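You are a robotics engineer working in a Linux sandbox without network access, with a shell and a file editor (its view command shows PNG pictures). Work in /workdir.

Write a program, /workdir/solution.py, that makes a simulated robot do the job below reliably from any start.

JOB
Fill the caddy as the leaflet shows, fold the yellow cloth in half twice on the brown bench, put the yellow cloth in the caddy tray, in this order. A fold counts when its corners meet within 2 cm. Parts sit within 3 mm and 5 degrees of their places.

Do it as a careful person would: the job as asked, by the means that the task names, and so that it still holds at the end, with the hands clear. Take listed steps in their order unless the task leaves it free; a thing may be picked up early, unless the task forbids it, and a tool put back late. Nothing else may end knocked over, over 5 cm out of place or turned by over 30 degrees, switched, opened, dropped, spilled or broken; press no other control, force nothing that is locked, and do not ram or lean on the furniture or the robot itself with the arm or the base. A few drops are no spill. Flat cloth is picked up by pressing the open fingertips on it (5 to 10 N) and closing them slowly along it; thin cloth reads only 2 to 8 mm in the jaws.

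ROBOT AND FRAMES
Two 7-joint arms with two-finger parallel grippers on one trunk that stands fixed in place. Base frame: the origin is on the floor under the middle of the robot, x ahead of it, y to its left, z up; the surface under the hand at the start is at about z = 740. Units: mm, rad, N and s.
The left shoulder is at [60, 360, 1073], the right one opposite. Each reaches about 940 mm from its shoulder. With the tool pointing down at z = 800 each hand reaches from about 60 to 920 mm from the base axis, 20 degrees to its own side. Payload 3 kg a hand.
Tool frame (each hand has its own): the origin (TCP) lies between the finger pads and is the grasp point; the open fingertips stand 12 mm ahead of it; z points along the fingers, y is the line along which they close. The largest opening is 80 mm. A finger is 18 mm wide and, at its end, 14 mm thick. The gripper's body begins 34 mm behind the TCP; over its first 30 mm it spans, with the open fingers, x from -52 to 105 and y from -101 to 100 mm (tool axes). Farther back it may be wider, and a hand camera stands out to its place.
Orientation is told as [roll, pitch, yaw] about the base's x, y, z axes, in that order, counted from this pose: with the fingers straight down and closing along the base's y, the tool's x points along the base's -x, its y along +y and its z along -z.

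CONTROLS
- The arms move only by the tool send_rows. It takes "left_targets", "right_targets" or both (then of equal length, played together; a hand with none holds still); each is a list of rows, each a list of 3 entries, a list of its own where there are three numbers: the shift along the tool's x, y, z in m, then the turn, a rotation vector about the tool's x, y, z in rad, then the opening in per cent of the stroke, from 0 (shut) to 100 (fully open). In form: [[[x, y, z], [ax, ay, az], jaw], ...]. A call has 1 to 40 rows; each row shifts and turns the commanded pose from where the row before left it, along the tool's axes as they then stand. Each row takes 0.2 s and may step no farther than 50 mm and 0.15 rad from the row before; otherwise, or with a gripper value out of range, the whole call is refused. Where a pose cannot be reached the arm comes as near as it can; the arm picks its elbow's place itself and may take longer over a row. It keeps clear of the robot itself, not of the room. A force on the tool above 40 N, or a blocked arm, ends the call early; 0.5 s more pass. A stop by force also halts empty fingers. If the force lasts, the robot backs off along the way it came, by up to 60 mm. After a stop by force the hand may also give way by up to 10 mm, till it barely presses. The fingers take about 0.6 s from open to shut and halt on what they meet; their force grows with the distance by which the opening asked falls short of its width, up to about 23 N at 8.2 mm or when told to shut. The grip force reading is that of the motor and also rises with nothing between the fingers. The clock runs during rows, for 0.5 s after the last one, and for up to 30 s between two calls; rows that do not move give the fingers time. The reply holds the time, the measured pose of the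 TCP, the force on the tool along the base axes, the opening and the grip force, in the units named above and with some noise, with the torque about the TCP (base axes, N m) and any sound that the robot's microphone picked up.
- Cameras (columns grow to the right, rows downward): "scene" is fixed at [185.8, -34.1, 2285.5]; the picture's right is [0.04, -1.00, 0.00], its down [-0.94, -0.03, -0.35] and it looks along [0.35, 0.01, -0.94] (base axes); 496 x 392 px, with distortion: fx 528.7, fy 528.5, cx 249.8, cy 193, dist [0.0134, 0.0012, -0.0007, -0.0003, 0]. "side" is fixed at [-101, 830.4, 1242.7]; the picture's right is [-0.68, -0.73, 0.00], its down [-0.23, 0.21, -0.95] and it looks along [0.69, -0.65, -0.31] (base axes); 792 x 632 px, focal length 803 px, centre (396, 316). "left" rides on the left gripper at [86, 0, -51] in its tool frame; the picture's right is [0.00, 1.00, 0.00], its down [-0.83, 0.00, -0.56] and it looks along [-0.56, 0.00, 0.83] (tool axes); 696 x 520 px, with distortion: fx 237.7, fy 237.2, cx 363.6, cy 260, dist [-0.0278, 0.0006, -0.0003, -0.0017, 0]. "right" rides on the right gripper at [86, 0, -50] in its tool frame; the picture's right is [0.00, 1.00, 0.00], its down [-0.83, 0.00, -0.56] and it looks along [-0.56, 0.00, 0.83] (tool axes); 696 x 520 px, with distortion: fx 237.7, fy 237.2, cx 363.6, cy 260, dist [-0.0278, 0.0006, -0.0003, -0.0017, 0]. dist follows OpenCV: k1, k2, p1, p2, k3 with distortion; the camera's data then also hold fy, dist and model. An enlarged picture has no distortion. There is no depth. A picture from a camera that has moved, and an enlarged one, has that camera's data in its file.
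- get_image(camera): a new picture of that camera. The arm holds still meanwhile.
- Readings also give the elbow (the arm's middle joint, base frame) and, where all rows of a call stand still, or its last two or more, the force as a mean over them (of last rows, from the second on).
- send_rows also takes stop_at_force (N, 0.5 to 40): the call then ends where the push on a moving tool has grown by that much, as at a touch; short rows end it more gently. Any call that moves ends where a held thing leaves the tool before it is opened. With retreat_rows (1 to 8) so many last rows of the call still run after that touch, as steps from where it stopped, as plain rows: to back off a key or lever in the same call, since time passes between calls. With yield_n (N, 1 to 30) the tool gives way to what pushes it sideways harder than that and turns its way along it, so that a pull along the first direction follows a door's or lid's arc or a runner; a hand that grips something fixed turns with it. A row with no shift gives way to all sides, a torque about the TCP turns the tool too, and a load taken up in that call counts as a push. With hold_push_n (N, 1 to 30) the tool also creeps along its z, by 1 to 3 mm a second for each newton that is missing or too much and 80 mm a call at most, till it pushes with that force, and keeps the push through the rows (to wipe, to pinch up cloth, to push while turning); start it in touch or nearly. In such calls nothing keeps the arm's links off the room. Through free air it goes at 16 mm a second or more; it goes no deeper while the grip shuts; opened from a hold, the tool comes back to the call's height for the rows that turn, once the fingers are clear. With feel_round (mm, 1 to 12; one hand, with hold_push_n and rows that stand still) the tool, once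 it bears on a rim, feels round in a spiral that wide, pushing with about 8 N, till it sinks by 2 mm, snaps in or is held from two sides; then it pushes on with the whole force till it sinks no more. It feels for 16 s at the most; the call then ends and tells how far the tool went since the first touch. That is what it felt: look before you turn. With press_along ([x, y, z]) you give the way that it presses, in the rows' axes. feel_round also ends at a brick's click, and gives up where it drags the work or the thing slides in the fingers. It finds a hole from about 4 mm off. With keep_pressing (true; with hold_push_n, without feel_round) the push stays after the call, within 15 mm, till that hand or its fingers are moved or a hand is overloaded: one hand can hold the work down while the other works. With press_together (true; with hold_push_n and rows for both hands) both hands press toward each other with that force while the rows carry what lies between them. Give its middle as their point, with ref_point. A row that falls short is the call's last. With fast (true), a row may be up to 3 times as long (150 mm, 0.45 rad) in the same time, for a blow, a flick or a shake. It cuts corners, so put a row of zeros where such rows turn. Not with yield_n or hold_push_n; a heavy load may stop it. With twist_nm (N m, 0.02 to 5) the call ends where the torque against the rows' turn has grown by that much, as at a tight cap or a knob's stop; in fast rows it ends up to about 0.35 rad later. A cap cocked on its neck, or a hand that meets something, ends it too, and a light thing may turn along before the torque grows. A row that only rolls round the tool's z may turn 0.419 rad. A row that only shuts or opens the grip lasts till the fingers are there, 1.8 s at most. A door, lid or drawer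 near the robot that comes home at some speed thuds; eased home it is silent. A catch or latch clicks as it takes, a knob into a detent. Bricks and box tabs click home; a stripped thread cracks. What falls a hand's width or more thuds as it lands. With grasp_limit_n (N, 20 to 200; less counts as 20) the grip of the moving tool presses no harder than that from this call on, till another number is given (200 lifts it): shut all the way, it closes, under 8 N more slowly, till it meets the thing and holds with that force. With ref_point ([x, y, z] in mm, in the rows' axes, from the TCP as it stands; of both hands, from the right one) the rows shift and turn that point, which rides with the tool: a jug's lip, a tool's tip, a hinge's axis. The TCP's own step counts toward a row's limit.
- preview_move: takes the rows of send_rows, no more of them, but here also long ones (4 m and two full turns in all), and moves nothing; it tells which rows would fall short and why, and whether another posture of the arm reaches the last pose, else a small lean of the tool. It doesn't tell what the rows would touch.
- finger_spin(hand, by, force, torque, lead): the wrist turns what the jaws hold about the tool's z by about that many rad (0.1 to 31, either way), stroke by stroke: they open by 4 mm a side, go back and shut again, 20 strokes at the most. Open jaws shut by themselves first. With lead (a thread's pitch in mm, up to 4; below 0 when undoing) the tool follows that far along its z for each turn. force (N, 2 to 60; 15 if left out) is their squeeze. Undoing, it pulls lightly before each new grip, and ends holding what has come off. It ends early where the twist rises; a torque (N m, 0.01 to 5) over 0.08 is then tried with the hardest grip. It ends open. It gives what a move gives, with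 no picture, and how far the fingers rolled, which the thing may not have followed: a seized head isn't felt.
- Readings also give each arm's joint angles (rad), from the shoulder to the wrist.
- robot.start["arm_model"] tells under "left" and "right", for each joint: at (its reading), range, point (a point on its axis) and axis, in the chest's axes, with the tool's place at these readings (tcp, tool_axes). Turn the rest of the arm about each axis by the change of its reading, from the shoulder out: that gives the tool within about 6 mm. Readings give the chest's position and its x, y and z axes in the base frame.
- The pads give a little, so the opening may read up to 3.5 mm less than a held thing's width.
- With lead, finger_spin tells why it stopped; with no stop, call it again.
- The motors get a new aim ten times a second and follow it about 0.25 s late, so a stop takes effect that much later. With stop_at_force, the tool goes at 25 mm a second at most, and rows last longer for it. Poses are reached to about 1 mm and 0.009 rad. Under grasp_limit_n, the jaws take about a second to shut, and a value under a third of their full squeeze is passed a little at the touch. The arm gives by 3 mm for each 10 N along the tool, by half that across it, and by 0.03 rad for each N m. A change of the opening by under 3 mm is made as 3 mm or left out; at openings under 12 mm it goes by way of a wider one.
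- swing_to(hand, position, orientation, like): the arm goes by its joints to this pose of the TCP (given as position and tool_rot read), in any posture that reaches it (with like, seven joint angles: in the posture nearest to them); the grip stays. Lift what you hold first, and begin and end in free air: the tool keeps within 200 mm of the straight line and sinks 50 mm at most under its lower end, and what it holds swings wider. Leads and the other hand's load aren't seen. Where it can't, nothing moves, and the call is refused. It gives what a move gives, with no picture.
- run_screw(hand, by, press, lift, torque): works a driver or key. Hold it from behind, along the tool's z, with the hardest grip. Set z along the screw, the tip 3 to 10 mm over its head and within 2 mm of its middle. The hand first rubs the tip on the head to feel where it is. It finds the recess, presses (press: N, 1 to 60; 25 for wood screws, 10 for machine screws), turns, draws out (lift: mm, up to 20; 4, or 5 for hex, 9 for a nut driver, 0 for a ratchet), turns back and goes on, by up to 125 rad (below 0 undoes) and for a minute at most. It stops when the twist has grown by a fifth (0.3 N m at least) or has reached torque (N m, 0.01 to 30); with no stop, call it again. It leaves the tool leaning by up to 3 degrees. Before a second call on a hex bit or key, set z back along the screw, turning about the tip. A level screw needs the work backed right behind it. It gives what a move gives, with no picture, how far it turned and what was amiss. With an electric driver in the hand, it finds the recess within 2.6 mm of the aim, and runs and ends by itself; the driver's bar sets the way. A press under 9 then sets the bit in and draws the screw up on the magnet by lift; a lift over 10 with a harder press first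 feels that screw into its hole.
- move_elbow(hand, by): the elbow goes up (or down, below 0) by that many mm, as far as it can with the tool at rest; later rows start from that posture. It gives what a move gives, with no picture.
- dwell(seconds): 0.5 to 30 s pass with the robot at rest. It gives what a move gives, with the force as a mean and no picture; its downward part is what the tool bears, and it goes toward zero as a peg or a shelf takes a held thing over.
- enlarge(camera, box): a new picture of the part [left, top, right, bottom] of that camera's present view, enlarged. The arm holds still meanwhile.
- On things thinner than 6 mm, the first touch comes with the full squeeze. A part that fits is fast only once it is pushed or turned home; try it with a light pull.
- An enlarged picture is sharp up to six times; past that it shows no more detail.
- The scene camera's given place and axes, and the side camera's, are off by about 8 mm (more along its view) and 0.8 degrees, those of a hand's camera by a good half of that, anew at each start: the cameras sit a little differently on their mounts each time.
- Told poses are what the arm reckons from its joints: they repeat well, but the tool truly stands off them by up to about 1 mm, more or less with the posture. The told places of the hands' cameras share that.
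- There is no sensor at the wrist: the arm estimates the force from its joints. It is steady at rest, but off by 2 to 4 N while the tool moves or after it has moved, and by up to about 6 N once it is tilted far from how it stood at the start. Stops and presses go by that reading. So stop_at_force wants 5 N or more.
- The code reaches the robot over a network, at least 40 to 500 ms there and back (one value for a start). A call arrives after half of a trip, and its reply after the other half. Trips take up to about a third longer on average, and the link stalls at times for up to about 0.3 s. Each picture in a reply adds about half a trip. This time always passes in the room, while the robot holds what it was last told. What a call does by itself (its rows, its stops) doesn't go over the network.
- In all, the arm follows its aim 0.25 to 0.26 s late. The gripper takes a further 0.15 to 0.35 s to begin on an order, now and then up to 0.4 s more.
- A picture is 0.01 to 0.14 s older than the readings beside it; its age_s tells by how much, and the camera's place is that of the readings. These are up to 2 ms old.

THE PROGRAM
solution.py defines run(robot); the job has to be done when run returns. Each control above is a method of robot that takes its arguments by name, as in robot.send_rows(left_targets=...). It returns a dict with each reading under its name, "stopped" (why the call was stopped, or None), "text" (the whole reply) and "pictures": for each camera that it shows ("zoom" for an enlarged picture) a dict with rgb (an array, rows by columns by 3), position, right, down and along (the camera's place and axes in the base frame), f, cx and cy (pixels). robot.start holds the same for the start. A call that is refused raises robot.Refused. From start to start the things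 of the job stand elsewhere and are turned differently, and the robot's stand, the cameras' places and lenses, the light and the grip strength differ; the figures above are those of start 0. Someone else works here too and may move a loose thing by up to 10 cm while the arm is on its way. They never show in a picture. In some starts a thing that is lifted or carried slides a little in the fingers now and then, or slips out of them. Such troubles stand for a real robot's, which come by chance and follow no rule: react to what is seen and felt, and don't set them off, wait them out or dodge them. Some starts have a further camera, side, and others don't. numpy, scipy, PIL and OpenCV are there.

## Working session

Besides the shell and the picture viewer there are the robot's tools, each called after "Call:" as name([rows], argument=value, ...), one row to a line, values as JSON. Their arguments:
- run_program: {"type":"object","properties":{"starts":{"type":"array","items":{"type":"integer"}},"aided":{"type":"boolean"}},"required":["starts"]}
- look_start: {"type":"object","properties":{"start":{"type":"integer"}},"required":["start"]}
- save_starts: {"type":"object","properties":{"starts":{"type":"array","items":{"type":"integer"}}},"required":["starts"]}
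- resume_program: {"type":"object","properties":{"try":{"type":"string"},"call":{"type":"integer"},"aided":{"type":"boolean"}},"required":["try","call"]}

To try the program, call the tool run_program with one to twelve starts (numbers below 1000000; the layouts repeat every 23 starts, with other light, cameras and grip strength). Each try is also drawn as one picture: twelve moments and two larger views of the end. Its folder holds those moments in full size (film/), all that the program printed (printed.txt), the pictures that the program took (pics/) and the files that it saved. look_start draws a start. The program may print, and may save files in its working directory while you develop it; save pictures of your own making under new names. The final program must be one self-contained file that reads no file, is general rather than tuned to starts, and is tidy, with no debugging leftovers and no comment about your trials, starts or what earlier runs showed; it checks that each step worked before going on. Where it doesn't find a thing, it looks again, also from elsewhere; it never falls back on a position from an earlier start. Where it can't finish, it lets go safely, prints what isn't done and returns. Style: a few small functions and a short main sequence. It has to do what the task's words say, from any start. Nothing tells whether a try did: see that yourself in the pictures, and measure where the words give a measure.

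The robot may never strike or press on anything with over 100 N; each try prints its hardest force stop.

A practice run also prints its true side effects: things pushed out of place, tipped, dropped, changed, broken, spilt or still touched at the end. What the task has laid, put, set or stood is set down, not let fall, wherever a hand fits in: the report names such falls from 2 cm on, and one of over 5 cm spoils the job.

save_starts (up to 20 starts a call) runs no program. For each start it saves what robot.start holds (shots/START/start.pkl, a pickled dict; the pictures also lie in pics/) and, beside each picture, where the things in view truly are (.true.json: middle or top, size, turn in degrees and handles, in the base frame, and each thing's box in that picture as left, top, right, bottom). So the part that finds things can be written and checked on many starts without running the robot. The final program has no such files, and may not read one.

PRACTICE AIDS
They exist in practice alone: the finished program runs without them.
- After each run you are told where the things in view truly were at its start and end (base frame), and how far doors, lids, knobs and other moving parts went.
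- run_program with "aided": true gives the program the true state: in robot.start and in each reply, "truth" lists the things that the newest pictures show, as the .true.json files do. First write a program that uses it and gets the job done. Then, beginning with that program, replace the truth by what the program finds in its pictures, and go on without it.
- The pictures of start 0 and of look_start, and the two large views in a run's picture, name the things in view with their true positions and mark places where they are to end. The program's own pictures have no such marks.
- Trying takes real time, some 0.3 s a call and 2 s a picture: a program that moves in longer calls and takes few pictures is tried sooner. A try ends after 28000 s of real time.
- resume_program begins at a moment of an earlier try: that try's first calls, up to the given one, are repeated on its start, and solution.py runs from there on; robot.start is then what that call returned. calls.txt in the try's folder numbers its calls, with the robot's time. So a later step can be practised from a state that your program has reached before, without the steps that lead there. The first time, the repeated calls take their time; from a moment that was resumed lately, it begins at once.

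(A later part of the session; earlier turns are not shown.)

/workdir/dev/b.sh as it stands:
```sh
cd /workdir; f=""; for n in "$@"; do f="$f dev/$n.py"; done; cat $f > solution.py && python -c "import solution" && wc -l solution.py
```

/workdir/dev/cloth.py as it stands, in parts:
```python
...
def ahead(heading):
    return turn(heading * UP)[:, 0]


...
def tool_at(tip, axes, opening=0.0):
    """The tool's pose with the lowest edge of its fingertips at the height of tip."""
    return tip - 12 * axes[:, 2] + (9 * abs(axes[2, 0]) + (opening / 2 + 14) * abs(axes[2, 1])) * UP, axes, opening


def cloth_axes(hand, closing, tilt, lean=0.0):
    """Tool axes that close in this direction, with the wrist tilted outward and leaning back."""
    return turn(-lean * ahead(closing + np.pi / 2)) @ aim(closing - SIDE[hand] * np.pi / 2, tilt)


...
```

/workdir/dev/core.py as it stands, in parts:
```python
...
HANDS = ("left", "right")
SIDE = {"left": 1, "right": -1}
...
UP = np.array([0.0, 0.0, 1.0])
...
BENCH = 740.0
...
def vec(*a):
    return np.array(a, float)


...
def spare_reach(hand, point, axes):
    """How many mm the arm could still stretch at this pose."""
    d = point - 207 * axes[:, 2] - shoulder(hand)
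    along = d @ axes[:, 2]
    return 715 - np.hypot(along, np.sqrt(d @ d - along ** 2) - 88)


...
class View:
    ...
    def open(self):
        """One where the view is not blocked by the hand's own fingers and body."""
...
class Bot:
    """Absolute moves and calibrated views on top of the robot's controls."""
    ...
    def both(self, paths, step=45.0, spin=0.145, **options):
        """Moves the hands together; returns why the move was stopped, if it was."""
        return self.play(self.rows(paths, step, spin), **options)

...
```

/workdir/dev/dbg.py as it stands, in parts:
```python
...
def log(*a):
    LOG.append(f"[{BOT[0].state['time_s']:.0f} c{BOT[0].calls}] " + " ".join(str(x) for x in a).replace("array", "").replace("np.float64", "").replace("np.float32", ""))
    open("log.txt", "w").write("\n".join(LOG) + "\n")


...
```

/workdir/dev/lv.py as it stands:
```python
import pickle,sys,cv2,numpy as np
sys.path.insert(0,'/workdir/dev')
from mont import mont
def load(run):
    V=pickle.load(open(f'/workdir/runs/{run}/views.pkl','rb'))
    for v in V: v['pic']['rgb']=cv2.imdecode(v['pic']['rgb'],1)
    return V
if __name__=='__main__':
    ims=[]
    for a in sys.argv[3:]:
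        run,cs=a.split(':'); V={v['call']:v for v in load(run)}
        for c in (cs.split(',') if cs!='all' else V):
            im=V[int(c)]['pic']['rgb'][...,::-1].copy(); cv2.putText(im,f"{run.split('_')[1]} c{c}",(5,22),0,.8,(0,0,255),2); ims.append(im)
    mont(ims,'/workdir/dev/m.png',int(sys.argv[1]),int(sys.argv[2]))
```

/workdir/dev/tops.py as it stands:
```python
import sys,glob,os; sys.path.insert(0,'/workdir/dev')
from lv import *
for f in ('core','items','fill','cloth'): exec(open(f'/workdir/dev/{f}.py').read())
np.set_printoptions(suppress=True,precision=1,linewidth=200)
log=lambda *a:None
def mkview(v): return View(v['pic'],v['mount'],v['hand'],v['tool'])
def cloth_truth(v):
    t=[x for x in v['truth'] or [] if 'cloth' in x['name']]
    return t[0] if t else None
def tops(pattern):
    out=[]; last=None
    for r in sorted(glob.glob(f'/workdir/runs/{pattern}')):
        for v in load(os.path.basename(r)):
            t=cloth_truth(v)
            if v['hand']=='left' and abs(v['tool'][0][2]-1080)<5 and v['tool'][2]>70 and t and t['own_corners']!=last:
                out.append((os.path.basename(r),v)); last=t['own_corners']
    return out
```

```bash
cd /workdir && cat > dev/p1.py <<'E'


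def run(robot):
    import re
    bot = Bot(robot)
    bot.both({h: [(vec(560, 260 * SIDE[h], 950), cloth_axes(h, 0, 0.15), 52)] * 2 for h in HANDS})
    out = []
    for span in (130, 200, 292):
        for y in (0, 110, 220):
            line = []
            for deg in range(-90, 91, 15):
                hd = np.radians(deg)
                x = max(640, 535 + span / 2 * abs(np.sin(hd)))
                tips = {h: vec(x, y, BENCH + 3) + SIDE[h] * span / 2 * ahead(hd + np.pi / 2) for h in HANDS}
                tilt = {h: max(np.arange(-0.6, 0.39, 0.05), key=lambda t: min(spare_reach(h, *tool_at(tips[h], cloth_axes(h, hd, t))[:2]), 20) - 8 * abs(t - 0.3)) for h in HANDS}
                poses = [{h: tool_at(tips[h] + z * UP, cloth_axes(h, hd, tilt[h]), 52) for h in HANDS} for z in (110, 0)]
                rows = bot.rows({h: [p[h] for p in poses] for h in HANDS}, 45, 0.145)
                r = robot.preview_move(**{h + "_targets": rows[h] for h in HANDS})
                out.append((span, y, deg, tilt, poses, r["text"], len(rows["left"])))
                if len(out) in (1, 7):
                    log(list(r.keys()), r["text"])
    pickle.dump(out, open("prev.pkl", "wb"))
E
sed -i 's/^SLANT = /STEPS = 7\nSLANT = /' dev/cloth.py; sh dev/b.sh core items fill cloth p1 dbg
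```

```text
1372 solution.py
```

Call:
run_program(starts=[0], aided=true)

```text
start 0: the program ran to its end; ended at 33 s after 118 calls; force stops 0; side effects: none; picture: runs/014_start0/film.png
truly, at the start (base frame, mm): door oil bottle middle [622.0, 206.0, 790.0], turned 21.0 degrees; round wax brush middle [636.0, 292.0, 800.0], turned -100.0 degrees; touch-up pen middle [712.0, 299.0, 796.0], turned -69.0 degrees; small wax tin middle [884.0, 330.0, 761.0], turned 20.0 degrees; filler stick middle [683.0, 347.0, 779.0], turned 173.0 degrees; lock graphite puffer middle [798.0, 406.0, 788.0], turned -1.0 degrees; yellow cloth middle [791.0, 4.0, 765.0], its own corners [[752.0, -11.0, 741.0], [830.0, -107.0, 746.0], [752.0, -44.0, 779.0], [753.0, 143.0, 741.0]], 20% lying open; brown bench top [871.0, 0.0, 740.0], turned -90.0 degrees; caddy tray top [790.0, -320.0, 748.0], turned -90.0 degrees; plywood caddy middle [730.0, -320.0, 762.0], turned -90.0 degrees
truly, at the end (base frame, mm): door oil bottle middle [622.0, 206.0, 790.0], turned 21.0 degrees; round wax brush middle [636.0, 292.0, 800.0], turned -100.0 degrees; touch-up pen middle [712.0, 299.0, 796.0], turned -69.0 degrees; small wax tin middle [884.0, 330.0, 761.0], turned 20.0 degrees; filler stick middle [683.0, 347.0, 779.0], turned 173.0 degrees; lock graphite puffer middle [798.0, 406.0, 788.0], turned -1.0 degrees; yellow cloth middle [791.0, 4.0, 765.0], its own corners [[752.0, -11.0, 741.0], [830.0, -107.0, 746.0], [752.0, -44.0, 779.0], [753.0, 143.0, 741.0]], 20% lying open; brown bench top [871.0, 0.0, 740.0], turned -90.0 degrees; caddy tray top [790.0, -320.0, 748.0], turned -90.0 degrees; plywood caddy middle [730.0, -320.0, 762.0], turned -90.0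 degrees
```

```bash
cd /workdir && cut -c1-600 runs/014_start0/log.txt; cd dev; python - <<'E'
exec(open('tops.py').read())
import pickle,re
P=pickle.load(open('../runs/014_start0/prev.pkl','rb'))
last=None
for span,y,deg,tilt,poses,text,n in P:
    if (span,y)!=last: print(); print(span,y,end=': '); last=(span,y)
    k='ok' if 'short' not in text else ('A' if 'other arm' in text else '')+('S' if 'stretched' in text else '')+('J' if 'joint' in text.split('\n')[0] else '')
    sp=min(spare_reach(h,*poses[1][h][:2]) for h in HANDS)
    print(f"{deg}:{k or '?'}({min(tilt.values()):.1f},{sp:.0f})",end=' ')
E
```

```text
[3 c1] ['stopped', 'text', 'every row is in reach', 'truth', 'pictures'] every row is in reach
[3 c1] ['stopped', 'text', 'every row is in reach', 'truth', 'pictures'] every row is in reach
[3 c1] real 70

130 0: -90:ok(0.2,27) -75:ok(0.3,25) -60:ok(0.3,41) -45:ok(0.3,70) -30:ok(0.3,102) -15:ok(0.3,134) 0:ok(0.3,164) 15:ok(0.3,134) 30:ok(0.3,102) 45:ok(0.3,70) 60:ok(0.3,41) 75:ok(0.3,25) 90:A(0.2,27) 
130 110: -90:ok(0.3,41) -75:ok(0.3,55) -60:ok(0.3,77) -45:ok(0.3,103) -30:ok(0.3,133) -15:ok(0.3,138) 0:ok(0.3,115) 15:ok(0.3,87) 30:ok(0.3,55) 45:ok(0.3,23) 60:ok(0.0,22) 75:A(-0.1,20) 90:A(-0.1,20) 
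130 220: -90:ok(0.3,54) -75:ok(0.3,74) -60:ok(0.3,87) -45:ok(0.3,92) -30:ok(0.3,87) -15:ok(0.3,74) 0:ok(0.3,54) 15:ok(0.3,27) 30:ok(0.3,-3) 45:S(-0.1,-27) 60:A(-0.6,-20) 75:A(-0.6,-11) 90:A(-0.6,-4) 
200 0: -90:ok(0.0,25) -75:ok(0.1,24) -60:ok(0.3,20) -45:ok(0.3,56) -30:ok(0.3,95) -15:ok(0.3,136) 0:ok(0.3,176) 15:ok(0.3,136) 30:ok(0.3,95) 45:ok(0.3,56) 60:ok(0.3,20) 75:ok(0.1,24) 90:ok(0.0,25) 
200 110: -90:ok(0.2,29) -75:ok(0.3,26) -60:ok(0.3,52) -45:ok(0.3,84) -30:ok(0.3,121) -15:ok(0.3,162) 0:ok(0.3,132) 15:ok(0.3,95) 30:ok(0.3,54) 45:ok(0.2,20) 60:ok(-0.1,20) 75:ok(-0.3,21) 90:A(-0.4,24) 
200 220: -90:ok(0.3,35) -75:ok(0.3,47) -60:ok(0.3,68) -45:ok(0.3,96) -30:ok(0.3,120) -15:ok(0.3,102) 0:ok(0.3,74) 15:ok(0.3,39) 30:ok(0.3,-1) 45:S(-0.2,-28) 60:A(-0.6,-28) 75:A(-0.6,-27) 90:A(-0.6,-28) 
292 0: -90:ok(-0.5,20) -75:ok(-0.3,20) -60:ok(-0.1,24) -45:ok(0.3,35) -30:ok(0.3,85) -15:ok(0.3,137) 0:ok(0.3,189) 15:ok(0.3,137) 30:ok(0.3,85) 45:ok(0.3,35) 60:ok(-0.1,24) 75:ok(-0.3,20) 90:ok(-0.5,20) 
292 110: -90:ok(-0.2,24) -75:ok(-0.1,25) -60:ok(0.2,22) -45:ok(0.3,58) -30:ok(0.3,104) -15:ok(0.3,155) 0:ok(0.3,152) 15:ok(0.3,103) 30:ok(0.3,50) 45:ok(-0.0,22) 60:ok(-0.6,11) 75:S(-0.6,-12) 90:A(-0.6,-26) 
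292 220: -90:ok(-0.0,24) -75:ok(0.1,21) -60:ok(0.2,28) -45:ok(0.3,64) -30:ok(0.3,106) -15:ok(0.3,138) 0:ok(0.3,100) 15:ok(0.3,53) 30:ok(0.3,1) 45:S(-0.3,-31) 60:S(-0.6,-56) 75:S(-0.6,-77) 90:S(-0.6,-91) 
```

```bash
cd /workdir && ls && ls dev && wc -l dev/*.py
```

```text
dev
pics
runs
shots
solution.py
start0
b.sh
ba.py
ba2.py
c1.py
c2.py
c3.py
c4.py
c5.py
c6.py
cloth.py
core.py
dbg.py
e1.py
e2.py
e3.py
fill.py
items.py
lv.py
m.png
mleft.pkl
mont.py
ov.py
ov0.png
ov1.png
p1.py
quick.py
shape.py
t1.py
t2.py
t3.py
t4.py
t5.py
t6.py
tops.py
v.py
    30 dev/ba.py
    44 dev/ba2.py
    70 dev/c1.py
   119 dev/c2.py
    43 dev/c3.py
   105 dev/c4.py
   123 dev/c5.py
    12 dev/c6.py
   357 dev/cloth.py
   295 dev/core.py
    69 dev/dbg.py
    23 dev/e1.py
    24 dev/e2.py
     6 dev/e3.py
   382 dev/fill.py
   247 dev/items.py
    14 dev/lv.py
    13 dev/mont.py
    19 dev/ov.py
    22 dev/p1.py
    25 dev/quick.py
    46 dev/shape.py
    17 dev/t1.py
    13 dev/t2.py
    11 dev/t3.py
    23 dev/t4.py
    14 dev/t5.py
    22 dev/t6.py
    17 dev/tops.py
    27 dev/v.py
  2232 total
```

```bash
cd /workdir && cat dev/core.py
```

```text
from functools import cached_property
from itertools import islice, permutations

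import cv2
import numpy as np
from scipy.ndimage import gaussian_filter1d, minimum_filter1d
from scipy.optimize import least_squares
from scipy.spatial.transform import Rotation

HANDS = ("left", "right")
SIDE = {"left": 1, "right": -1}
DOWN = np.diag([-1.0, 1.0, -1.0])
UP = np.array([0.0, 0.0, 1.0])
LEVEL = np.eye(3)
BENCH = 740.0


class Trouble(Exception):
    """A step could not be completed."""


# ---------------------------------------------------------------- geometry

def vec(*a):
    return np.array(a, float)


def at(xy, z):
    return vec(xy[0], xy[1], z)


def norm(v):
    return np.linalg.norm(v, axis=-1)


def unit(v):
    return v / (norm(v)[..., None] + 1e-12)


def turn(rotvec):
    return Rotation.from_rotvec(rotvec).as_matrix()


def circle(n):
    a = np.arange(n) * 2 * np.pi / n
    return np.column_stack([np.cos(a), np.sin(a), 0 * a])


def grid(xs, ys):
    return np.stack(np.meshgrid(xs, ys, [0.0], indexing="ij"), -1).reshape(-1, 3)


def square(span, step):
    return grid(*[np.arange(-span, span + step / 2, step)] * 2)


def aim(yaw=0.0, tilt=0.0):
    """Tool axes with the fingers leaning forward by tilt, then turned about the vertical by yaw."""
    return turn(yaw * UP) @ turn([0, -tilt, 0]) @ DOWN


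def yaw_of(hand, axes):
    """The tool's yaw, counted on the side to which this wrist can turn."""
    middle = -0.9 * SIDE[hand]
    return (np.arctan2(-axes[0, 1], axes[1, 1]) - middle + np.pi) % (2 * np.pi) - np.pi + middle


def shoulder(hand):
    return vec(60, 360 * SIDE[hand], 1073)


def bearing(hand, point):
    d = point[:2] - shoulder(hand)[:2]
    return np.arctan2(d[1], d[0])


def spare_reach(hand, point, axes):
    """How many mm the arm could still stretch at this pose."""
    d = point - 207 * axes[:, 2] - shoulder(hand)
    along = d @ axes[:, 2]
    return 715 - np.hypot(along, np.sqrt(d @ d - along ** 2) - 88)


# Balls (x, y, z, radius) that fill a hand and its wrist, in tool axes.
HAND_BALLS = vec((0, 0, -8, 22), *[(0, y, -66, 42) for y in (-66, -33, 0, 33, 66)], (60, 0, -75, 35), (100, 0, -75, 38),
                 *[(0, 0, z, 58) for z in (-130, -180, -230)])


def room_between(one, another):
    """The distance between two hands, each given as (position, axes)."""
    a, b = (position + HAND_BALLS[:, :3] @ axes.T for position, axes in (one, another))
    return (norm(a[:, None] - b) - HAND_BALLS[:, 3] - HAND_BALLS[:, 3:]).min()


# ---------------------------------------------------------------- cameras

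def sample(image, pixels):
    """Interpolated values of an image at pixels of any shape; zero outside it."""
    flat = pixels.reshape(-1, 2)
    padded = np.zeros((len(flat) // 1000 * 1000 + 1000, 2), np.float32)
    padded[:len(flat)] = flat
    out = cv2.remap(image, padded.reshape(-1, 1000, 2), None, cv2.INTER_LINEAR)
    return out.reshape((-1,) + image.shape[2:])[:len(flat)].reshape(pixels.shape[:-1] + image.shape[2:])


class View:
    """A picture with its camera model; mount is the correction of the camera's told place."""

    def __init__(self, picture, mount=np.zeros(6), hand=None, tool=None):
        self.picture, self.hand, self.tool = picture, hand, tool
        self.rgb = picture["rgb"]
        self.focal = vec(picture["f"], picture.get("fy", picture["f"]))
        self.centre = vec(picture["cx"], picture["cy"])
        self.dist = np.asarray(picture.get("dist", np.zeros(5)), float)
        self.maps = {}
        self.remount(mount)

    def remount(self, mount):
        told = np.column_stack([self.picture[k] for k in ("right", "down", "along")])
        self.axes = told @ turn(mount[3:])
        self.eye = self.picture["position"] + told @ mount[:3]

    def pixels(self, points):
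        c = (np.asarray(points, float) - self.eye) @ self.axes
        x, y = (np.clip(c[..., k] / np.maximum(c[..., 2], 1e-3), -2.2, 2.2) for k in (0, 1))
        k1, k2, p1, p2, k3 = self.dist
        s = x * x + y * y
        g = 1 + s * (k1 + s * (k2 + s * k3))
        u = x * g + 2 * p1 * x * y + p2 * (s + 2 * x * x)
        v = y * g + p1 * (s + 2 * y * y) + 2 * p2 * x * y
        return np.stack([u, v], -1) * self.focal + self.centre

    def rays(self, pixels):
        n = (np.asarray(pixels, float).reshape(-1, 1, 2) - self.centre) / self.focal
        n = cv2.undistortPoints(n, LEVEL, self.dist)[:, 0]
        return np.column_stack([n, np.ones(len(n))]) @ self.axes.T

    def on_level(self, pixels, z):
        d = self.rays(pixels)
        return self.eye + d * ((z - self.eye[2]) / d[:, 2])[:, None]

    def shows(self, pixels):
        return sample(self.open, pixels) > 0.99

    @cached_property
    def open(self):
        """One where the view is not blocked by the hand's own fingers and body."""
        mask = np.ones(self.rgb.shape[:2], np.uint8)
        if self.tool:
            position, axes, gap = self.tool
            finger = [(x, gap / 2 + y, z) for x in (-12, 12) for y, z in ((-2, 15), (17, 15), (-2, -12), (8, -34), (42, -34))]
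            body = [(x, y, z) for x, z in ((-40, -32), (22, -32), (22, -60)) for y in (-110, 110)]
            for part in (vec(*finger), vec(*finger) * [1, -1, 1], vec(*body)):
                cv2.fillConvexPoly(mask, cv2.convexHull(self.pixels(position + part @ axes.T).astype(np.int32)), 0)
        return mask.astype(np.float32)

    @cached_property
    def soft(self):
        return cv2.GaussianBlur(self.rgb.astype(np.float32), (0, 0), 0.7)

    @cached_property
    def tint(self):
        """Colours relative to the bench's: log ratios red/green and blue/green, and log brightness."""
        px = self.pixels(grid(np.arange(540, 1000, 8), np.arange(-320, 320, 8) + np.clip(self.eye[1], -200, 200)) + BENCH * UP)
        rgb = sample(self.soft, px[self.shows(px)]) + 1
        warm = (rgb[:, 0] > 1.1 * rgb[:, 2]) & (rgb[:, 0] < 2 * rgb[:, 2])
        bench = np.median(rgb[warm], 0) if warm.sum() > 20 else vec(170, 140, 120)
        f = np.log((self.soft + 12) / (bench + 12))
        return np.stack([f[..., 0] - f[..., 1], f[..., 2] - f[..., 1], f.mean(-1)], -1).astype(np.float32)

    def edges(self, points, across, reach, brighter=False):
        """Finds the strongest edge within reach (mm) across each point.

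        Returns which were found, and for these the normal of the plane through the eye and the edge, in camera axes."""
        pixel = norm(points - self.eye)[:, None] / self.focal[0]
        t = np.linspace(-1, 1, 61) * (reach + 3 * pixel)
        px = self.pixels(points[:, None] + t[..., None] * across[:, None])
        slope = np.gradient(np.sqrt(sample(self.soft, px)), axis=1) / ((t[:, 1:2] - t[:, :1]) / pixel)[..., None]
        strength = np.maximum(slope.sum(2), 0) / 1.7 if brighter else norm(slope)
        best = np.argmax(strength * (np.abs(t) <= reach + pixel), 1)[:, None]
        peak, where = np.take_along_axis(strength, best, 1), np.take_along_axis(t, best, 1)
        weight = np.maximum(strength - 0.6 * peak, 0) * (np.abs(t - where) < 2 * pixel) + 1e-9
        ray = unit(points + across * ((t * weight).sum(1) / weight.sum(1))[:, None] - self.eye)
        found = (peak[:, 0] > 0.2) & self.shows(px[:, 10]) & self.shows(px[:, -11])
        return found, unit(across - ray * (across * ray).sum(1)[:, None])[found] @ self.axes

    def miss(self, points, planes):
        """How far (mm) the points lie off the planes that edges gave."""
        return (((points - self.eye) @ self.axes) * planes).sum(1)


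# ---------------------------------------------------------------- the robot

class Bot:
    """Absolute moves and calibrated views on top of the robot's controls."""

    def __init__(self, robot):
        self.robot = robot
        self.state = dict(robot.start)
        self.jaw = {h: min(80.0, self.gap(h)) for h in HANDS}
        self.mount = {h: np.zeros(6) for h in HANDS}
        self.first = {}
        for h in HANDS:
            picture = self.state["pictures"].get(h) or self.call("get_image", camera=h)["pictures"][h]
            self.first[h] = View(picture), self.pos(h), self.rot(h)

    def call(self, name, **args):
        reply = getattr(self.robot, name)(**args)
        self.state.update(reply)
        return reply

    def pos(self, hand):
        return vec(*self.state[hand + "_position"])

    def rot(self, hand):
        return Rotation.from_euler("xyz", self.state[hand + "_tool_rot"]).as_matrix() @ DOWN

    def gap(self, hand):
        return self.state[hand + "_finger_gap"]

    def force(self, hand):
        return vec(*self.state[hand + "_ft_force"])

    def look(self, hand, points=None):
        """A picture of the hand's camera: whole, or enlarged to the given points."""
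        if points is None:
            picture = self.call("get_image", camera=hand)["pictures"][hand]
        else:
            picture = self.call("enlarge", camera=hand, box=self.box_round(hand, points))["pictures"]["zoom"]
        return View(picture, self.mount[hand], hand, (self.pos(hand), self.rot(hand), self.gap(hand)))

    def box_round(self, hand, points):
        """The part of the hand camera's present view that holds the points, worked out from its first picture."""
        view, position, axes = self.first[hand]
        view.remount(self.mount[hand])
        size = vec(*view.rgb.shape[1::-1])
        px = np.clip(view.pixels(position + (points - self.pos(hand)) @ self.rot(hand) @ axes.T), 0, size)
        half = size / 2 * np.clip((np.ptp(px, axis=0) / size).max() * 1.1, 1 / 5, 0.9)
        middle = np.clip((px.min(0) + px.max(0)) / 2, half, size - half)
        return [int(round(v)) for v in np.r_[middle - half, middle + half]]

    def rows(self, paths, step, spin):
        """Rows for {hand: [(position, axes, opening in mm), ...]}; None keeps a value."""
        now = {h: (self.pos(h), self.rot(h), self.jaw[h]) for h in paths}
        rows = {h: [] for h in paths}
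        for k in range(max(map(len, paths.values()))):
            legs, n = {}, 1
            for h, path in paths.items():
                goal = path[min(k, len(path) - 1)]
                (p0, r0, _), now[h] = now[h], tuple(a if b is None else b for a, b in zip(now[h], goal))
                p, r, _ = now[h]
                yaw = yaw_of(h, r) - yaw_of(h, r0)
                lean = Rotation.from_matrix(r0.T @ turn(-yaw * UP) @ r).as_rotvec()
                legs[h] = p - p0, r0, yaw, lean
                n = max(n, int(np.ceil(max(norm(p - p0) / step, (abs(yaw) + norm(lean)) / spin))))
            for h, (shift, r0, yaw, lean) in legs.items():
                axes = [turn(yaw * t * UP) @ r0 @ turn(lean * t) for t in np.arange(n + 1) / n]
                rows[h] += [[(a.T @ shift / n / 1000).tolist(), Rotation.from_matrix(a.T @ b).as_rotvec().tolist(),
                             float(now[h][2]) / 0.8] for a, b in zip(axes, axes[1:])]
        return rows

    def check(self, rows):
        """Refuses rows that would bring the hands together."""
        poses = {h: (self.pos(h), self.rot(h)) for h in HANDS}
        least = min(room_between(*poses.values()) - 2, 10)
        for step in zip(*rows.values()):
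            for h, (shift, spin, _) in zip(rows, step):
                poses[h] = poses[h][0] + poses[h][1] @ shift * 1000, poses[h][1] @ turn(spin)
            if room_between(*poses.values()) < least:
                raise Trouble("the hands would meet")

    def play(self, rows, **options):
        self.check(rows)
        for i in range(0, max(map(len, rows.values())), 40):
            part = {h: r[i:i + 40] for h, r in rows.items()}
            reply = self.call("send_rows", **{h + "_targets": r for h, r in part.items()}, **options)
            self.jaw.update({h: r[-1][2] * 0.8 for h, r in part.items()})
            if reply["stopped"]:
                return reply["stopped"]

    def both(self, paths, step=45.0, spin=0.145, **options):
        """Moves the hands together; returns why the move was stopped, if it was."""
        return self.play(self.rows(paths, step, spin), **options)

    def move(self, hand, *path, **options):
        return self.both({hand: path}, **options)

    def grip(self, hand, opening, **options):
        return self.play({hand: [[[0, 0, 0], [0, 0, 0], opening / 0.8]]}, **options)

    def settle(self, hand, position, axes, within=0.4):
        """Corrects the remaining error of a pose."""
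        for _ in range(3):
            if norm(self.pos(hand) - position) > within or norm((self.rot(hand) - axes).ravel()) > 0.012:
                self.move(hand, (position, axes, None), step=20)
```

```bash
cd /workdir && cat dev/cloth.py
```

```text
# ---------------------------------------------------------------- seeing the cloth

SIZE = 306.0
PINCH = 52.0
FRONT = 523.0


def ahead(heading):
    return turn(heading * UP)[:, 0]


def heading_of(left, right):
    """The direction that is forward for two hands at these points."""
    return np.arctan2(right[0] - left[0], left[1] - right[1])


class Outline:
    """The cloth's outline on the bench, from one view: its rim in steps of 2 mm, and how deep points lie inside it."""

    def __init__(self, view, near, level=BENCH + 2, reach=400):
        self.origin = at(near, level) - vec(reach, reach, 0)
        ground = self.origin + grid(np.arange(2 * reach), np.arange(2 * reach))
        mask = (sample(yellow(view), view.pixels(ground)) > 0.5).astype(np.uint8).reshape(2 * reach, -1)
        contours = cv2.findContours(cv2.morphologyEx(mask, cv2.MORPH_OPEN, np.ones((2, 2))), cv2.RETR_EXTERNAL, cv2.CHAIN_APPROX_NONE)[0]
        contour = max(contours, key=cv2.contourArea, default=np.zeros((1, 1, 2), np.int32))
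        self.area = cv2.contourArea(contour)
        if self.area < 5000:
            raise Trouble("the cloth was not seen")
        mask = cv2.drawContours(0 * mask, [contour], 0, 1, -1)
        self.inside = cv2.distanceTransform(mask, cv2.DIST_L2, 5)
        self.points = ground[mask.ravel() > 0][::37]
        self.middle = self.points.mean(0)
        rim = gaussian_filter1d(contour[:, 0, ::-1].astype(float), 1.5, axis=0, mode="wrap")
        run = np.r_[0, np.cumsum(norm(np.diff(rim, axis=0)))]
        steps = np.arange(0, run[-1], 2)
        self.rim = self.origin + np.column_stack([np.interp(steps, run, rim[:, 0]), np.interp(steps, run, rim[:, 1]), 0 * steps])
        self.whole = view.shows(view.pixels(self.rim + 6 * unit(self.rim - self.middle))).all()

    def depth(self, points):
        return sample(self.inside, (points - self.origin)[..., 1::-1])

    def angles(self, chord):
        """The inner angle (degrees) at each point of the rim, between chords of this length."""
        a, b = (unit(np.roll(self.rim, k * chord // 2, 0) - self.rim) for k in (-1, 1))
        return np.degrees(np.arccos(np.clip((a * b).sum(1), -1, 1))) + 180 * (self.depth(self.rim + 5 * unit(a + b)) < 1)

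    def tips(self):
        """The places where the rim turns sharply outward, each with its likeness to a free corner."""
        near, far = self.angles(20), self.angles(44)
        sharp = np.flatnonzero((near < 148) & (near == minimum_filter1d(near, 25, mode="wrap")))
        return [(self.rim[i], np.exp(-((near[i] - 94) / 22) ** 2 - ((far[i] - 92) / 22) ** 2)) for i in sharp]

    def corners(self, heading):
        """Near left, near right, far right and far left corner, as seen along the heading."""
        return vec(*[self.rim[(self.rim @ ahead(heading + k * np.pi / 4)).argmax()] for k in (3, -3, -1, 1)])

    def oblong(self, heading, widths, lengths):
        """Whether it is four-sided, with its sides across and along the heading within these ranges."""
        c = self.corners(heading)
        sides = norm(c - np.roll(c, -1, 0))
        fill = self.area / (norm(np.cross(c[0] - c[2], c[1] - c[3])) / 2)
        log("oblong", sides, round(fill, 3))
        return all(a < side < b for side, (a, b) in zip(sides, [widths, lengths] * 2)) and 0.95 < fill < 1.1

    def spot_near(self, point, heading, turns=(0.0,)):
        """The place nearest to the point, and the closing direction, at which both open fingertips stand on the cloth."""
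        spots, best = point + square(81, 1.5), (1000.0, point, heading)
        for closing in heading + vec(*turns):
            pads = spots[:, None] + (PINCH / 2 + 7) * vec(-1, 0, 1)[:, None] * ahead(closing)
            fits = (self.depth(pads) > 7).all(1) & (pads[..., 0] > FRONT + 6).all(1)
            cost = norm(spots - point) + 16 * abs(closing - heading) + 1000 * ~fits
            best = min(best, (cost.min(), spots[cost.argmin()], closing), key=lambda b: b[0])
        return best[1:]


def opening_grips(cloth, held):
    """Grips {hand: (place, closing direction)} by which to open the cloth out, the most promising first.

    A heap is best taken by its two ends, anything wider by the free corners of a long edge; held is where the hands last let go."""
    heap = cloth.area < 0.33 * SIZE ** 2
    pairs = []
    for (a, a_free), (b, b_free) in permutations(cloth.tips(), 2):
        heading, length = heading_of(a, b), norm(a - b)
        beside = (cloth.points - a) @ ahead(heading)
        outside = min((beside > 0).mean(), (beside < 0).mean())
        again = sum(min((norm(p[:2] - h[:2]) for h in held), default=100) < 75 for p in (a, b))
        merit = (length + 0.5 * norm(vec(a, b) - cloth.middle).sum()) / SIZE + 0.25 * (a_free + b_free) - 0.15 * again ** 2 - 0.05 * abs(heading)
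        if abs(heading) < 1.85 and length > 170 and (heap or length < SIZE + 25):
            pairs.append((merit - (0 if heap else 3 * outside), heading, a, b))
    for merit, heading, *tips in sorted(pairs, key=lambda p: -p[0]):
        yield {h: cloth.spot_near(tip, heading, np.radians([0, -30, 30, -60, 60, -90, 90])) for h, tip in zip(HANDS, tips)}


# ---------------------------------------------------------------- holding the cloth

def tool_at(tip, axes, opening=0.0):
    """The tool's pose with the lowest edge of its fingertips at the height of tip."""
    return tip - 12 * axes[:, 2] + (9 * abs(axes[2, 0]) + (opening / 2 + 14) * abs(axes[2, 1])) * UP, axes, opening


def cloth_axes(hand, closing, tilt, lean=0.0):
    """Tool axes that close in this direction, with the wrist tilted outward and leaning back."""
    return turn(-lean * ahead(closing + np.pi / 2)) @ aim(closing - SIDE[hand] * np.pi / 2, tilt)


def best_tilt(hand, scene, places):
    """The tilt that suits all the places (point, closing direction, lean), and by how many mm."""
    balls = scene.fixtures()

    def spare(tilt):
        poses = [tool_at(at(point, BENCH + 2), cloth_axes(hand, closing, tilt, lean))[:2] for point, closing, lean in places]
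        return min(min(spare_reach(hand, *pose), clearance(*pose, HULL, balls) - 5, 18) for pose in poses)

    tilt = max(np.arange(-0.6, 0.39, 0.05), key=lambda t: spare(t) - 8 * abs(t - 0.15))
    return tilt, spare(tilt)


class Hold:
    """Both hands on the cloth, side by side: where they are, and the moves that keep them so."""

    def __init__(self, bot, scene, grips, lay_end=None):
        self.bot, self.grips = bot, grips
        left, right = (grips[h][0] for h in HANDS)
        self.middle, self.heading, self.span = (left + right) / 2, heading_of(left, right), norm(left - right)
        self.tilt, self.spare = {}, 100.0
        for h in HANDS:
            places = [(*grips[h], 0.0)] + ([(self.side(h, *lay_end[:2]), *lay_end[1:])] if lay_end else [])
            self.tilt[h], spare = best_tilt(h, scene, places)
            twist = SIDE[h] * (bearing(h, grips[h][0]) - grips[h][1]) + np.pi / 2
            self.spare = min(self.spare, spare, 100 * (2.3 - abs(twist - 0.9)))
        self.spare = min(self.spare, room_between(*[pose[:2] for pose in self.over(0).values()]) - 10)

    def side(self, hand, middle, heading):
        return middle + SIDE[hand] * self.span / 2 * ahead(heading + np.pi / 2)

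    def over(self, height):
        """The open hands this high over the places of the grips."""
        return {h: tool_at(at(place, BENCH + height), cloth_axes(h, closing, self.tilt[h]), PINCH) for h, (place, closing) in self.grips.items()}

    def move(self, *stations, opening=0.0, **options):
        """Carries the hold through stations (middle, heading, height, lean); returns why it was stopped, if it was."""
        poses = []
        for middle, heading, height, lean in stations:
            start = self.middle, self.heading
            for t in np.linspace(0, 1, 2 + int(abs(heading - self.heading) / 0.25))[1:]:
                self.middle, self.heading = start[0] + t * (middle - start[0]), start[1] + t * (heading - start[1])
                poses.append({h: tool_at(at(self.side(h, self.middle, self.heading), BENCH + height),
                                         cloth_axes(h, self.heading, self.tilt[h], lean), opening) for h in HANDS})
        return follow(self.bot, poses, **options)

    def stretch(self, station):
        """Draws the hands apart till the cloth between them is taut."""
        self.span = 430.0
        self.move(station, step=2.5, stop_at_force=6)
        self.span = norm(np.subtract(*[self.bot.pos(h) + 12 * self.bot.rot(h)[:, 2] for h in HANDS])) - 7
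        log("stretched", round(self.span), gaps(self.bot), trc(self.bot))

    def let_go(self, height, lean):
        """Opens the fingers, strokes the pleat they held down flat, and lifts them."""
        self.bot.both({h: [(None, None, 26)] for h in HANDS})
        end = self.middle + 42 * ahead(self.heading)
        self.move((end, self.heading, height, lean), opening=26, step=14)
        self.move((end - 10 * ahead(self.heading), self.heading, 120, lean), opening=26)


def gaps(bot):
    return [round(bot.gap(h), 1) for h in HANDS]


def holds_cloth(bot, hand):
    return bot.jaw[hand] == 0 and bot.gap(hand) > 0.8


def follow(bot, poses, **options):
    """Moves through poses {hand: (position, axes, opening)}, and checks that the hands arrive and keep what they held."""
    holding = [h for h in poses[0] if holds_cloth(bot, h) and poses[-1][h][2] == 0]
    stopped = bot.both({h: [pose[h] for pose in poses] for h in poses[0]}, **options)
    if not all(holds_cloth(bot, h) for h in holding):
        raise Trouble("the cloth slipped out")
    if "stop_at_force" not in options and max(norm(bot.pos(h) - pose[0]) for h, pose in poses[-1].items()) > 12:
        log("SHORT", {h: (bot.pos(h), pose[0]) for h, pose in poses[-1].items()}, bot.state["text"][-300:])
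        raise Trouble(f"a hand did not get there: {stopped}")


def press(bot, hands, openings):
    """Runs the fingers through the openings while their tips press on the cloth."""
    bot.play({h: [[[0, 0, 0], [0, 0, 0], opening / 0.8] for opening in openings] for h in hands}, hold_push_n=10)


def raised(bot, height):
    return {h: (at(bot.pos(h), max(bot.pos(h)[2], BENCH + height)), None, bot.jaw[h]) for h in HANDS}


def pinch(bot, cloth, high, low, thinnest=1.0):
    """Pinches up the cloth with the hands of these poses, provided that it still lies as it was seen."""
    follow(bot, [raised(bot, 150)] + [{h: high.get(h, parked(h)) for h in HANDS}] * 2)
    view = bot.look(next(iter(high)))
    pixels = view.pixels(cloth.points[cloth.depth(cloth.points) > 6])
    still = sample(yellow(view), pixels[view.shows(pixels)]).mean()
    log("still", still)
    if still < 0.85:
        raise Trouble("the cloth has been moved")
    follow(bot, [low, low], step=30)
    press(bot, low, [PINCH] * 4 + list(np.linspace(PINCH, 0, 8)))
    log("pinched", gaps(bot), [round(bot.pos(h)[2] - low[h][0][2], 1) for h in low], trc(bot))
    if min(bot.gap(h) for h in low) < thinnest:
        press(bot, low, np.linspace(0, PINCH, 5))
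        raise Trouble("the pinch did not take")


# ---------------------------------------------------------------- opening out and folding

def see_cloth(bot, scene, near):
    """The cloth's outline from above; the left hand looks where it is expected, then round about."""
    for place in (near, near, scene.work, scene.work + [60, 300, 0], scene.work - [0, 300, 0]):
        pose = viewpoint("left", at(place, 0) - [30, 0, 0], 0.0, 1080)
        follow(bot, [raised(bot, 140)] + [{"left": pose, "right": (vec(500, min(pose[0][1] - 340, -330), 1060), aim(), 80)}] * 2)
        try:
            cloth = Outline(bot.look("left"), place)
            if norm(cloth.middle[:2] - place[:2]) < 150:
                cloth = Outline(bot.look("left", cloth.middle + 1.1 * (cloth.rim - cloth.middle)), cloth.middle, reach=300)
                log("SEEN", round(cloth.area / SIZE ** 2, 2), cloth.whole, trc(bot))
                if cloth.whole:
                    return cloth
            near[:] = cloth.middle
        except Trouble:
            pass
    raise Trouble("the cloth was not found")


def lay_out(bot, scene, cloth, hold):
    """Lifts the cloth, stretches it and draws it over the bench's front edge; returns where the hands let go."""
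    pinch(bot, cloth, hold.over(130), hold.over(12))
    hold.span -= 3
    front, end = at((FRONT - 45, scene.work[1]), 0), at((FRONT + 272, scene.work[1]), 0)
    between = (hold.middle + scene.work) / 2 - [60, 0, 0]
    hold.move((hold.middle, hold.heading, 90, 0), (between, hold.heading, 250, 0))
    hold.tilt = dict.fromkeys(HANDS, 0.2)
    hold.move((front + [90, 0, 0], 0, 330, 0))
    hold.stretch((hold.middle, 0, 330, 0))
    hold.tilt = {h: best_tilt(h, scene, [(hold.side(h, end + [42, 0, 0], 0), 0, 0.25)])[0] for h in HANDS}
    hold.move((front, 0, 340, 0), (front, 0, 150, 0), (end - [95, 0, 0], 0, 40, 0.15), (end, 0, 12, 0.25), step=24)
    held = [bot.pos(h) + [25, 0, 0] for h in HANDS]
    hold.let_go(8, 0.25)
    return held


def drag_out(bot, scene, hand):
    """Lays the cloth that hangs from one hand out along the middle of the work place, and lets go."""
    axes = aim(-0.6 * SIDE[hand], 0.2)
    stations = [(bot.pos(hand), bot.rot(hand))] + [(vec(x, scene.work[1], BENCH + z), axes) for x, z in ((FRONT + 20, 400), (FRONT + 290, 30))]
    bot.grip(other(hand), 60)
    follow(bot, [{other(hand): raised(bot, 200)[other(hand)]}, {other(hand): parked(other(hand))}])
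    follow(bot, [{hand: raised(bot, 200)[hand]}] + [{hand: (*station, 0)} for station in stations[1:]], step=30)
    held = [bot.pos(hand)]
    bot.move(hand, *[(None, None, 60)] * 3, (at(bot.pos(hand), BENCH + 150), None, None))
    return held


def shake_out(bot, scene, cloth, held):
    """Takes the cloth by the tip that lies farthest out, with the hand that reaches it best, and lays it anew."""
    for tip, _ in sorted(cloth.tips(), key=lambda t: -norm(t[0] - np.mean([cloth.middle, *held], 0))):
        inward = cloth.middle - tip
        place, closing = cloth.spot_near(tip, np.arctan2(inward[1], inward[0]), np.radians([0, -30, 30, -60, 60]))
        for hand in sorted(HANDS, key=lambda h: -SIDE[h] * place[1]):
            closing = (closing - bearing(hand, place) + np.pi / 2) % np.pi - np.pi / 2 + bearing(hand, place)
            tilt, spare = best_tilt(hand, scene, [(place, closing, 0)])
            if spare > 0:
                pinch(bot, cloth, *[{hand: tool_at(at(place, BENCH + z), cloth_axes(hand, closing, tilt), PINCH)} for z in (130, 12)])
                return drag_out(bot, scene, hand)
    raise Trouble("the cloth is out of reach")


def fold(bot, scene, cloth, ends, middle, heading, layers):
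    """Lifts the cloth by the line between the two ends, so that its halves hang together, and lays it down round middle."""
    hang = SIZE / 2 - PINCH / 2
    end = middle + (SIZE / 4 - 18) * ahead(heading)
    hold = Hold(bot, scene, {h: (e, heading_of(*ends)) for h, e in zip(HANDS, ends)}, (end + 42 * ahead(heading), heading, 0.15))
    log("fold", hold.tilt, hold.spare, np.degrees(hold.heading), hold.span, ends)
    pinch(bot, cloth, hold.over(130), hold.over(12))
    hold.span -= 2
    hold.move((hold.middle, hold.heading, hang + 28, 0), step=20)
    hold.move((end - 215 * ahead(heading), heading, hang + 28, 0), step=25, spin=0.1)
    log("hang", gaps(bot), trc(bot))
    hold.move(*[(end - back * ahead(heading), heading, z, lean) for back, z, lean in
                ((205, hang + 10, 0), (125, hang - 25, 0), (0, 7 + 2 * layers, 0.15))], step=14)
    log("laid", gaps(bot), trc(bot))
    hold.let_go(4 + 2.5 * layers, 0.15)


def first_fold(bot, scene, cloth):
    near_left, near_right, far_right, far_left = cloth.corners(0)
    ends = [cloth.rim[norm(cloth.rim - near - SIZE / 2 * unit(far - near)).argmin()] for near, far in ((near_left, far_left), (near_right, far_right))]
    inward = 11 * unit(ends[1] - ends[0])
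    fold(bot, scene, cloth, (ends[0] + inward, ends[1] - inward), at((FRONT + 165, scene.work[1]), 0), SLANT, 2)


def second_fold(bot, scene, cloth):
    c = cloth.corners(SLANT)
    ends = [cloth.rim[norm(cloth.rim - (a + b) / 2).argmin()] for a, b in (c[2:], c[:2])]
    inward = 11 * unit(ends[1] - ends[0])
    fold(bot, scene, cloth, (ends[0] + inward, ends[1] - inward), at((FRONT + 160, scene.work[1] - 30), 0), 0.0, 4)


STEPS = 7
SLANT = np.radians(25)


def open_out(bot, scene, cloth, held, stuck):
    """One step toward a flat cloth; returns where the hands let go."""
    if not stuck:
        for grips in islice(opening_grips(cloth, held), 8):
            hold = Hold(bot, scene, grips)
            log("grips", {h: (g[0][:2].round(), round(np.degrees(g[1]))) for h, g in grips.items()}, round(hold.spare), hold.tilt)
            if hold.spare > 0:
                return lay_out(bot, scene, cloth, hold)
    log("shake out")
    return shake_out(bot, scene, cloth, held)


def recover(bot, scene):
    """Lays down whatever cloth a hand still holds."""
    for hand in HANDS:
        if holds_cloth(bot, hand):
            try:
                return drag_out(bot, scene, hand)
            except Trouble as trouble:
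                log("TROUBLE in recover", trouble)
    return []


def fold_cloth(bot, scene):
    """Opens the cloth out and folds it twice, looking after each step; returns its outline."""
    whole, half = (SIZE - 12, SIZE + 22), (SIZE / 2 - 30, SIZE / 2 + 12)
    folds, held, areas, near = 0, [], [], scene.cloth.copy()
    for _ in range(STEPS):
        cloth = see_cloth(bot, scene, near)
        try:
            if folds == 2 and cloth.oblong(0, half, half):
                return cloth
            if folds and cloth.oblong(SLANT, whole, half):
                folds, areas = 2, []
                second_fold(bot, scene, cloth)
            elif cloth.oblong(0, whole, (SIZE - 62, SIZE + 10)):
                folds, areas = 1, []
                first_fold(bot, scene, cloth)
            else:
                stuck = len(areas) > 2 and cloth.area < min(1.05 * areas[-3], 0.6 * SIZE ** 2)
                folds, areas = 0, [] if stuck else areas + [cloth.area]
                held = open_out(bot, scene, cloth, held, stuck)
            near = scene.work.copy()
        except Trouble as trouble:
            log("TROUBLE", trouble, gaps(bot), trc(bot))
            held = recover(bot, scene) or held
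    raise Trouble("the cloth is not folded")
```

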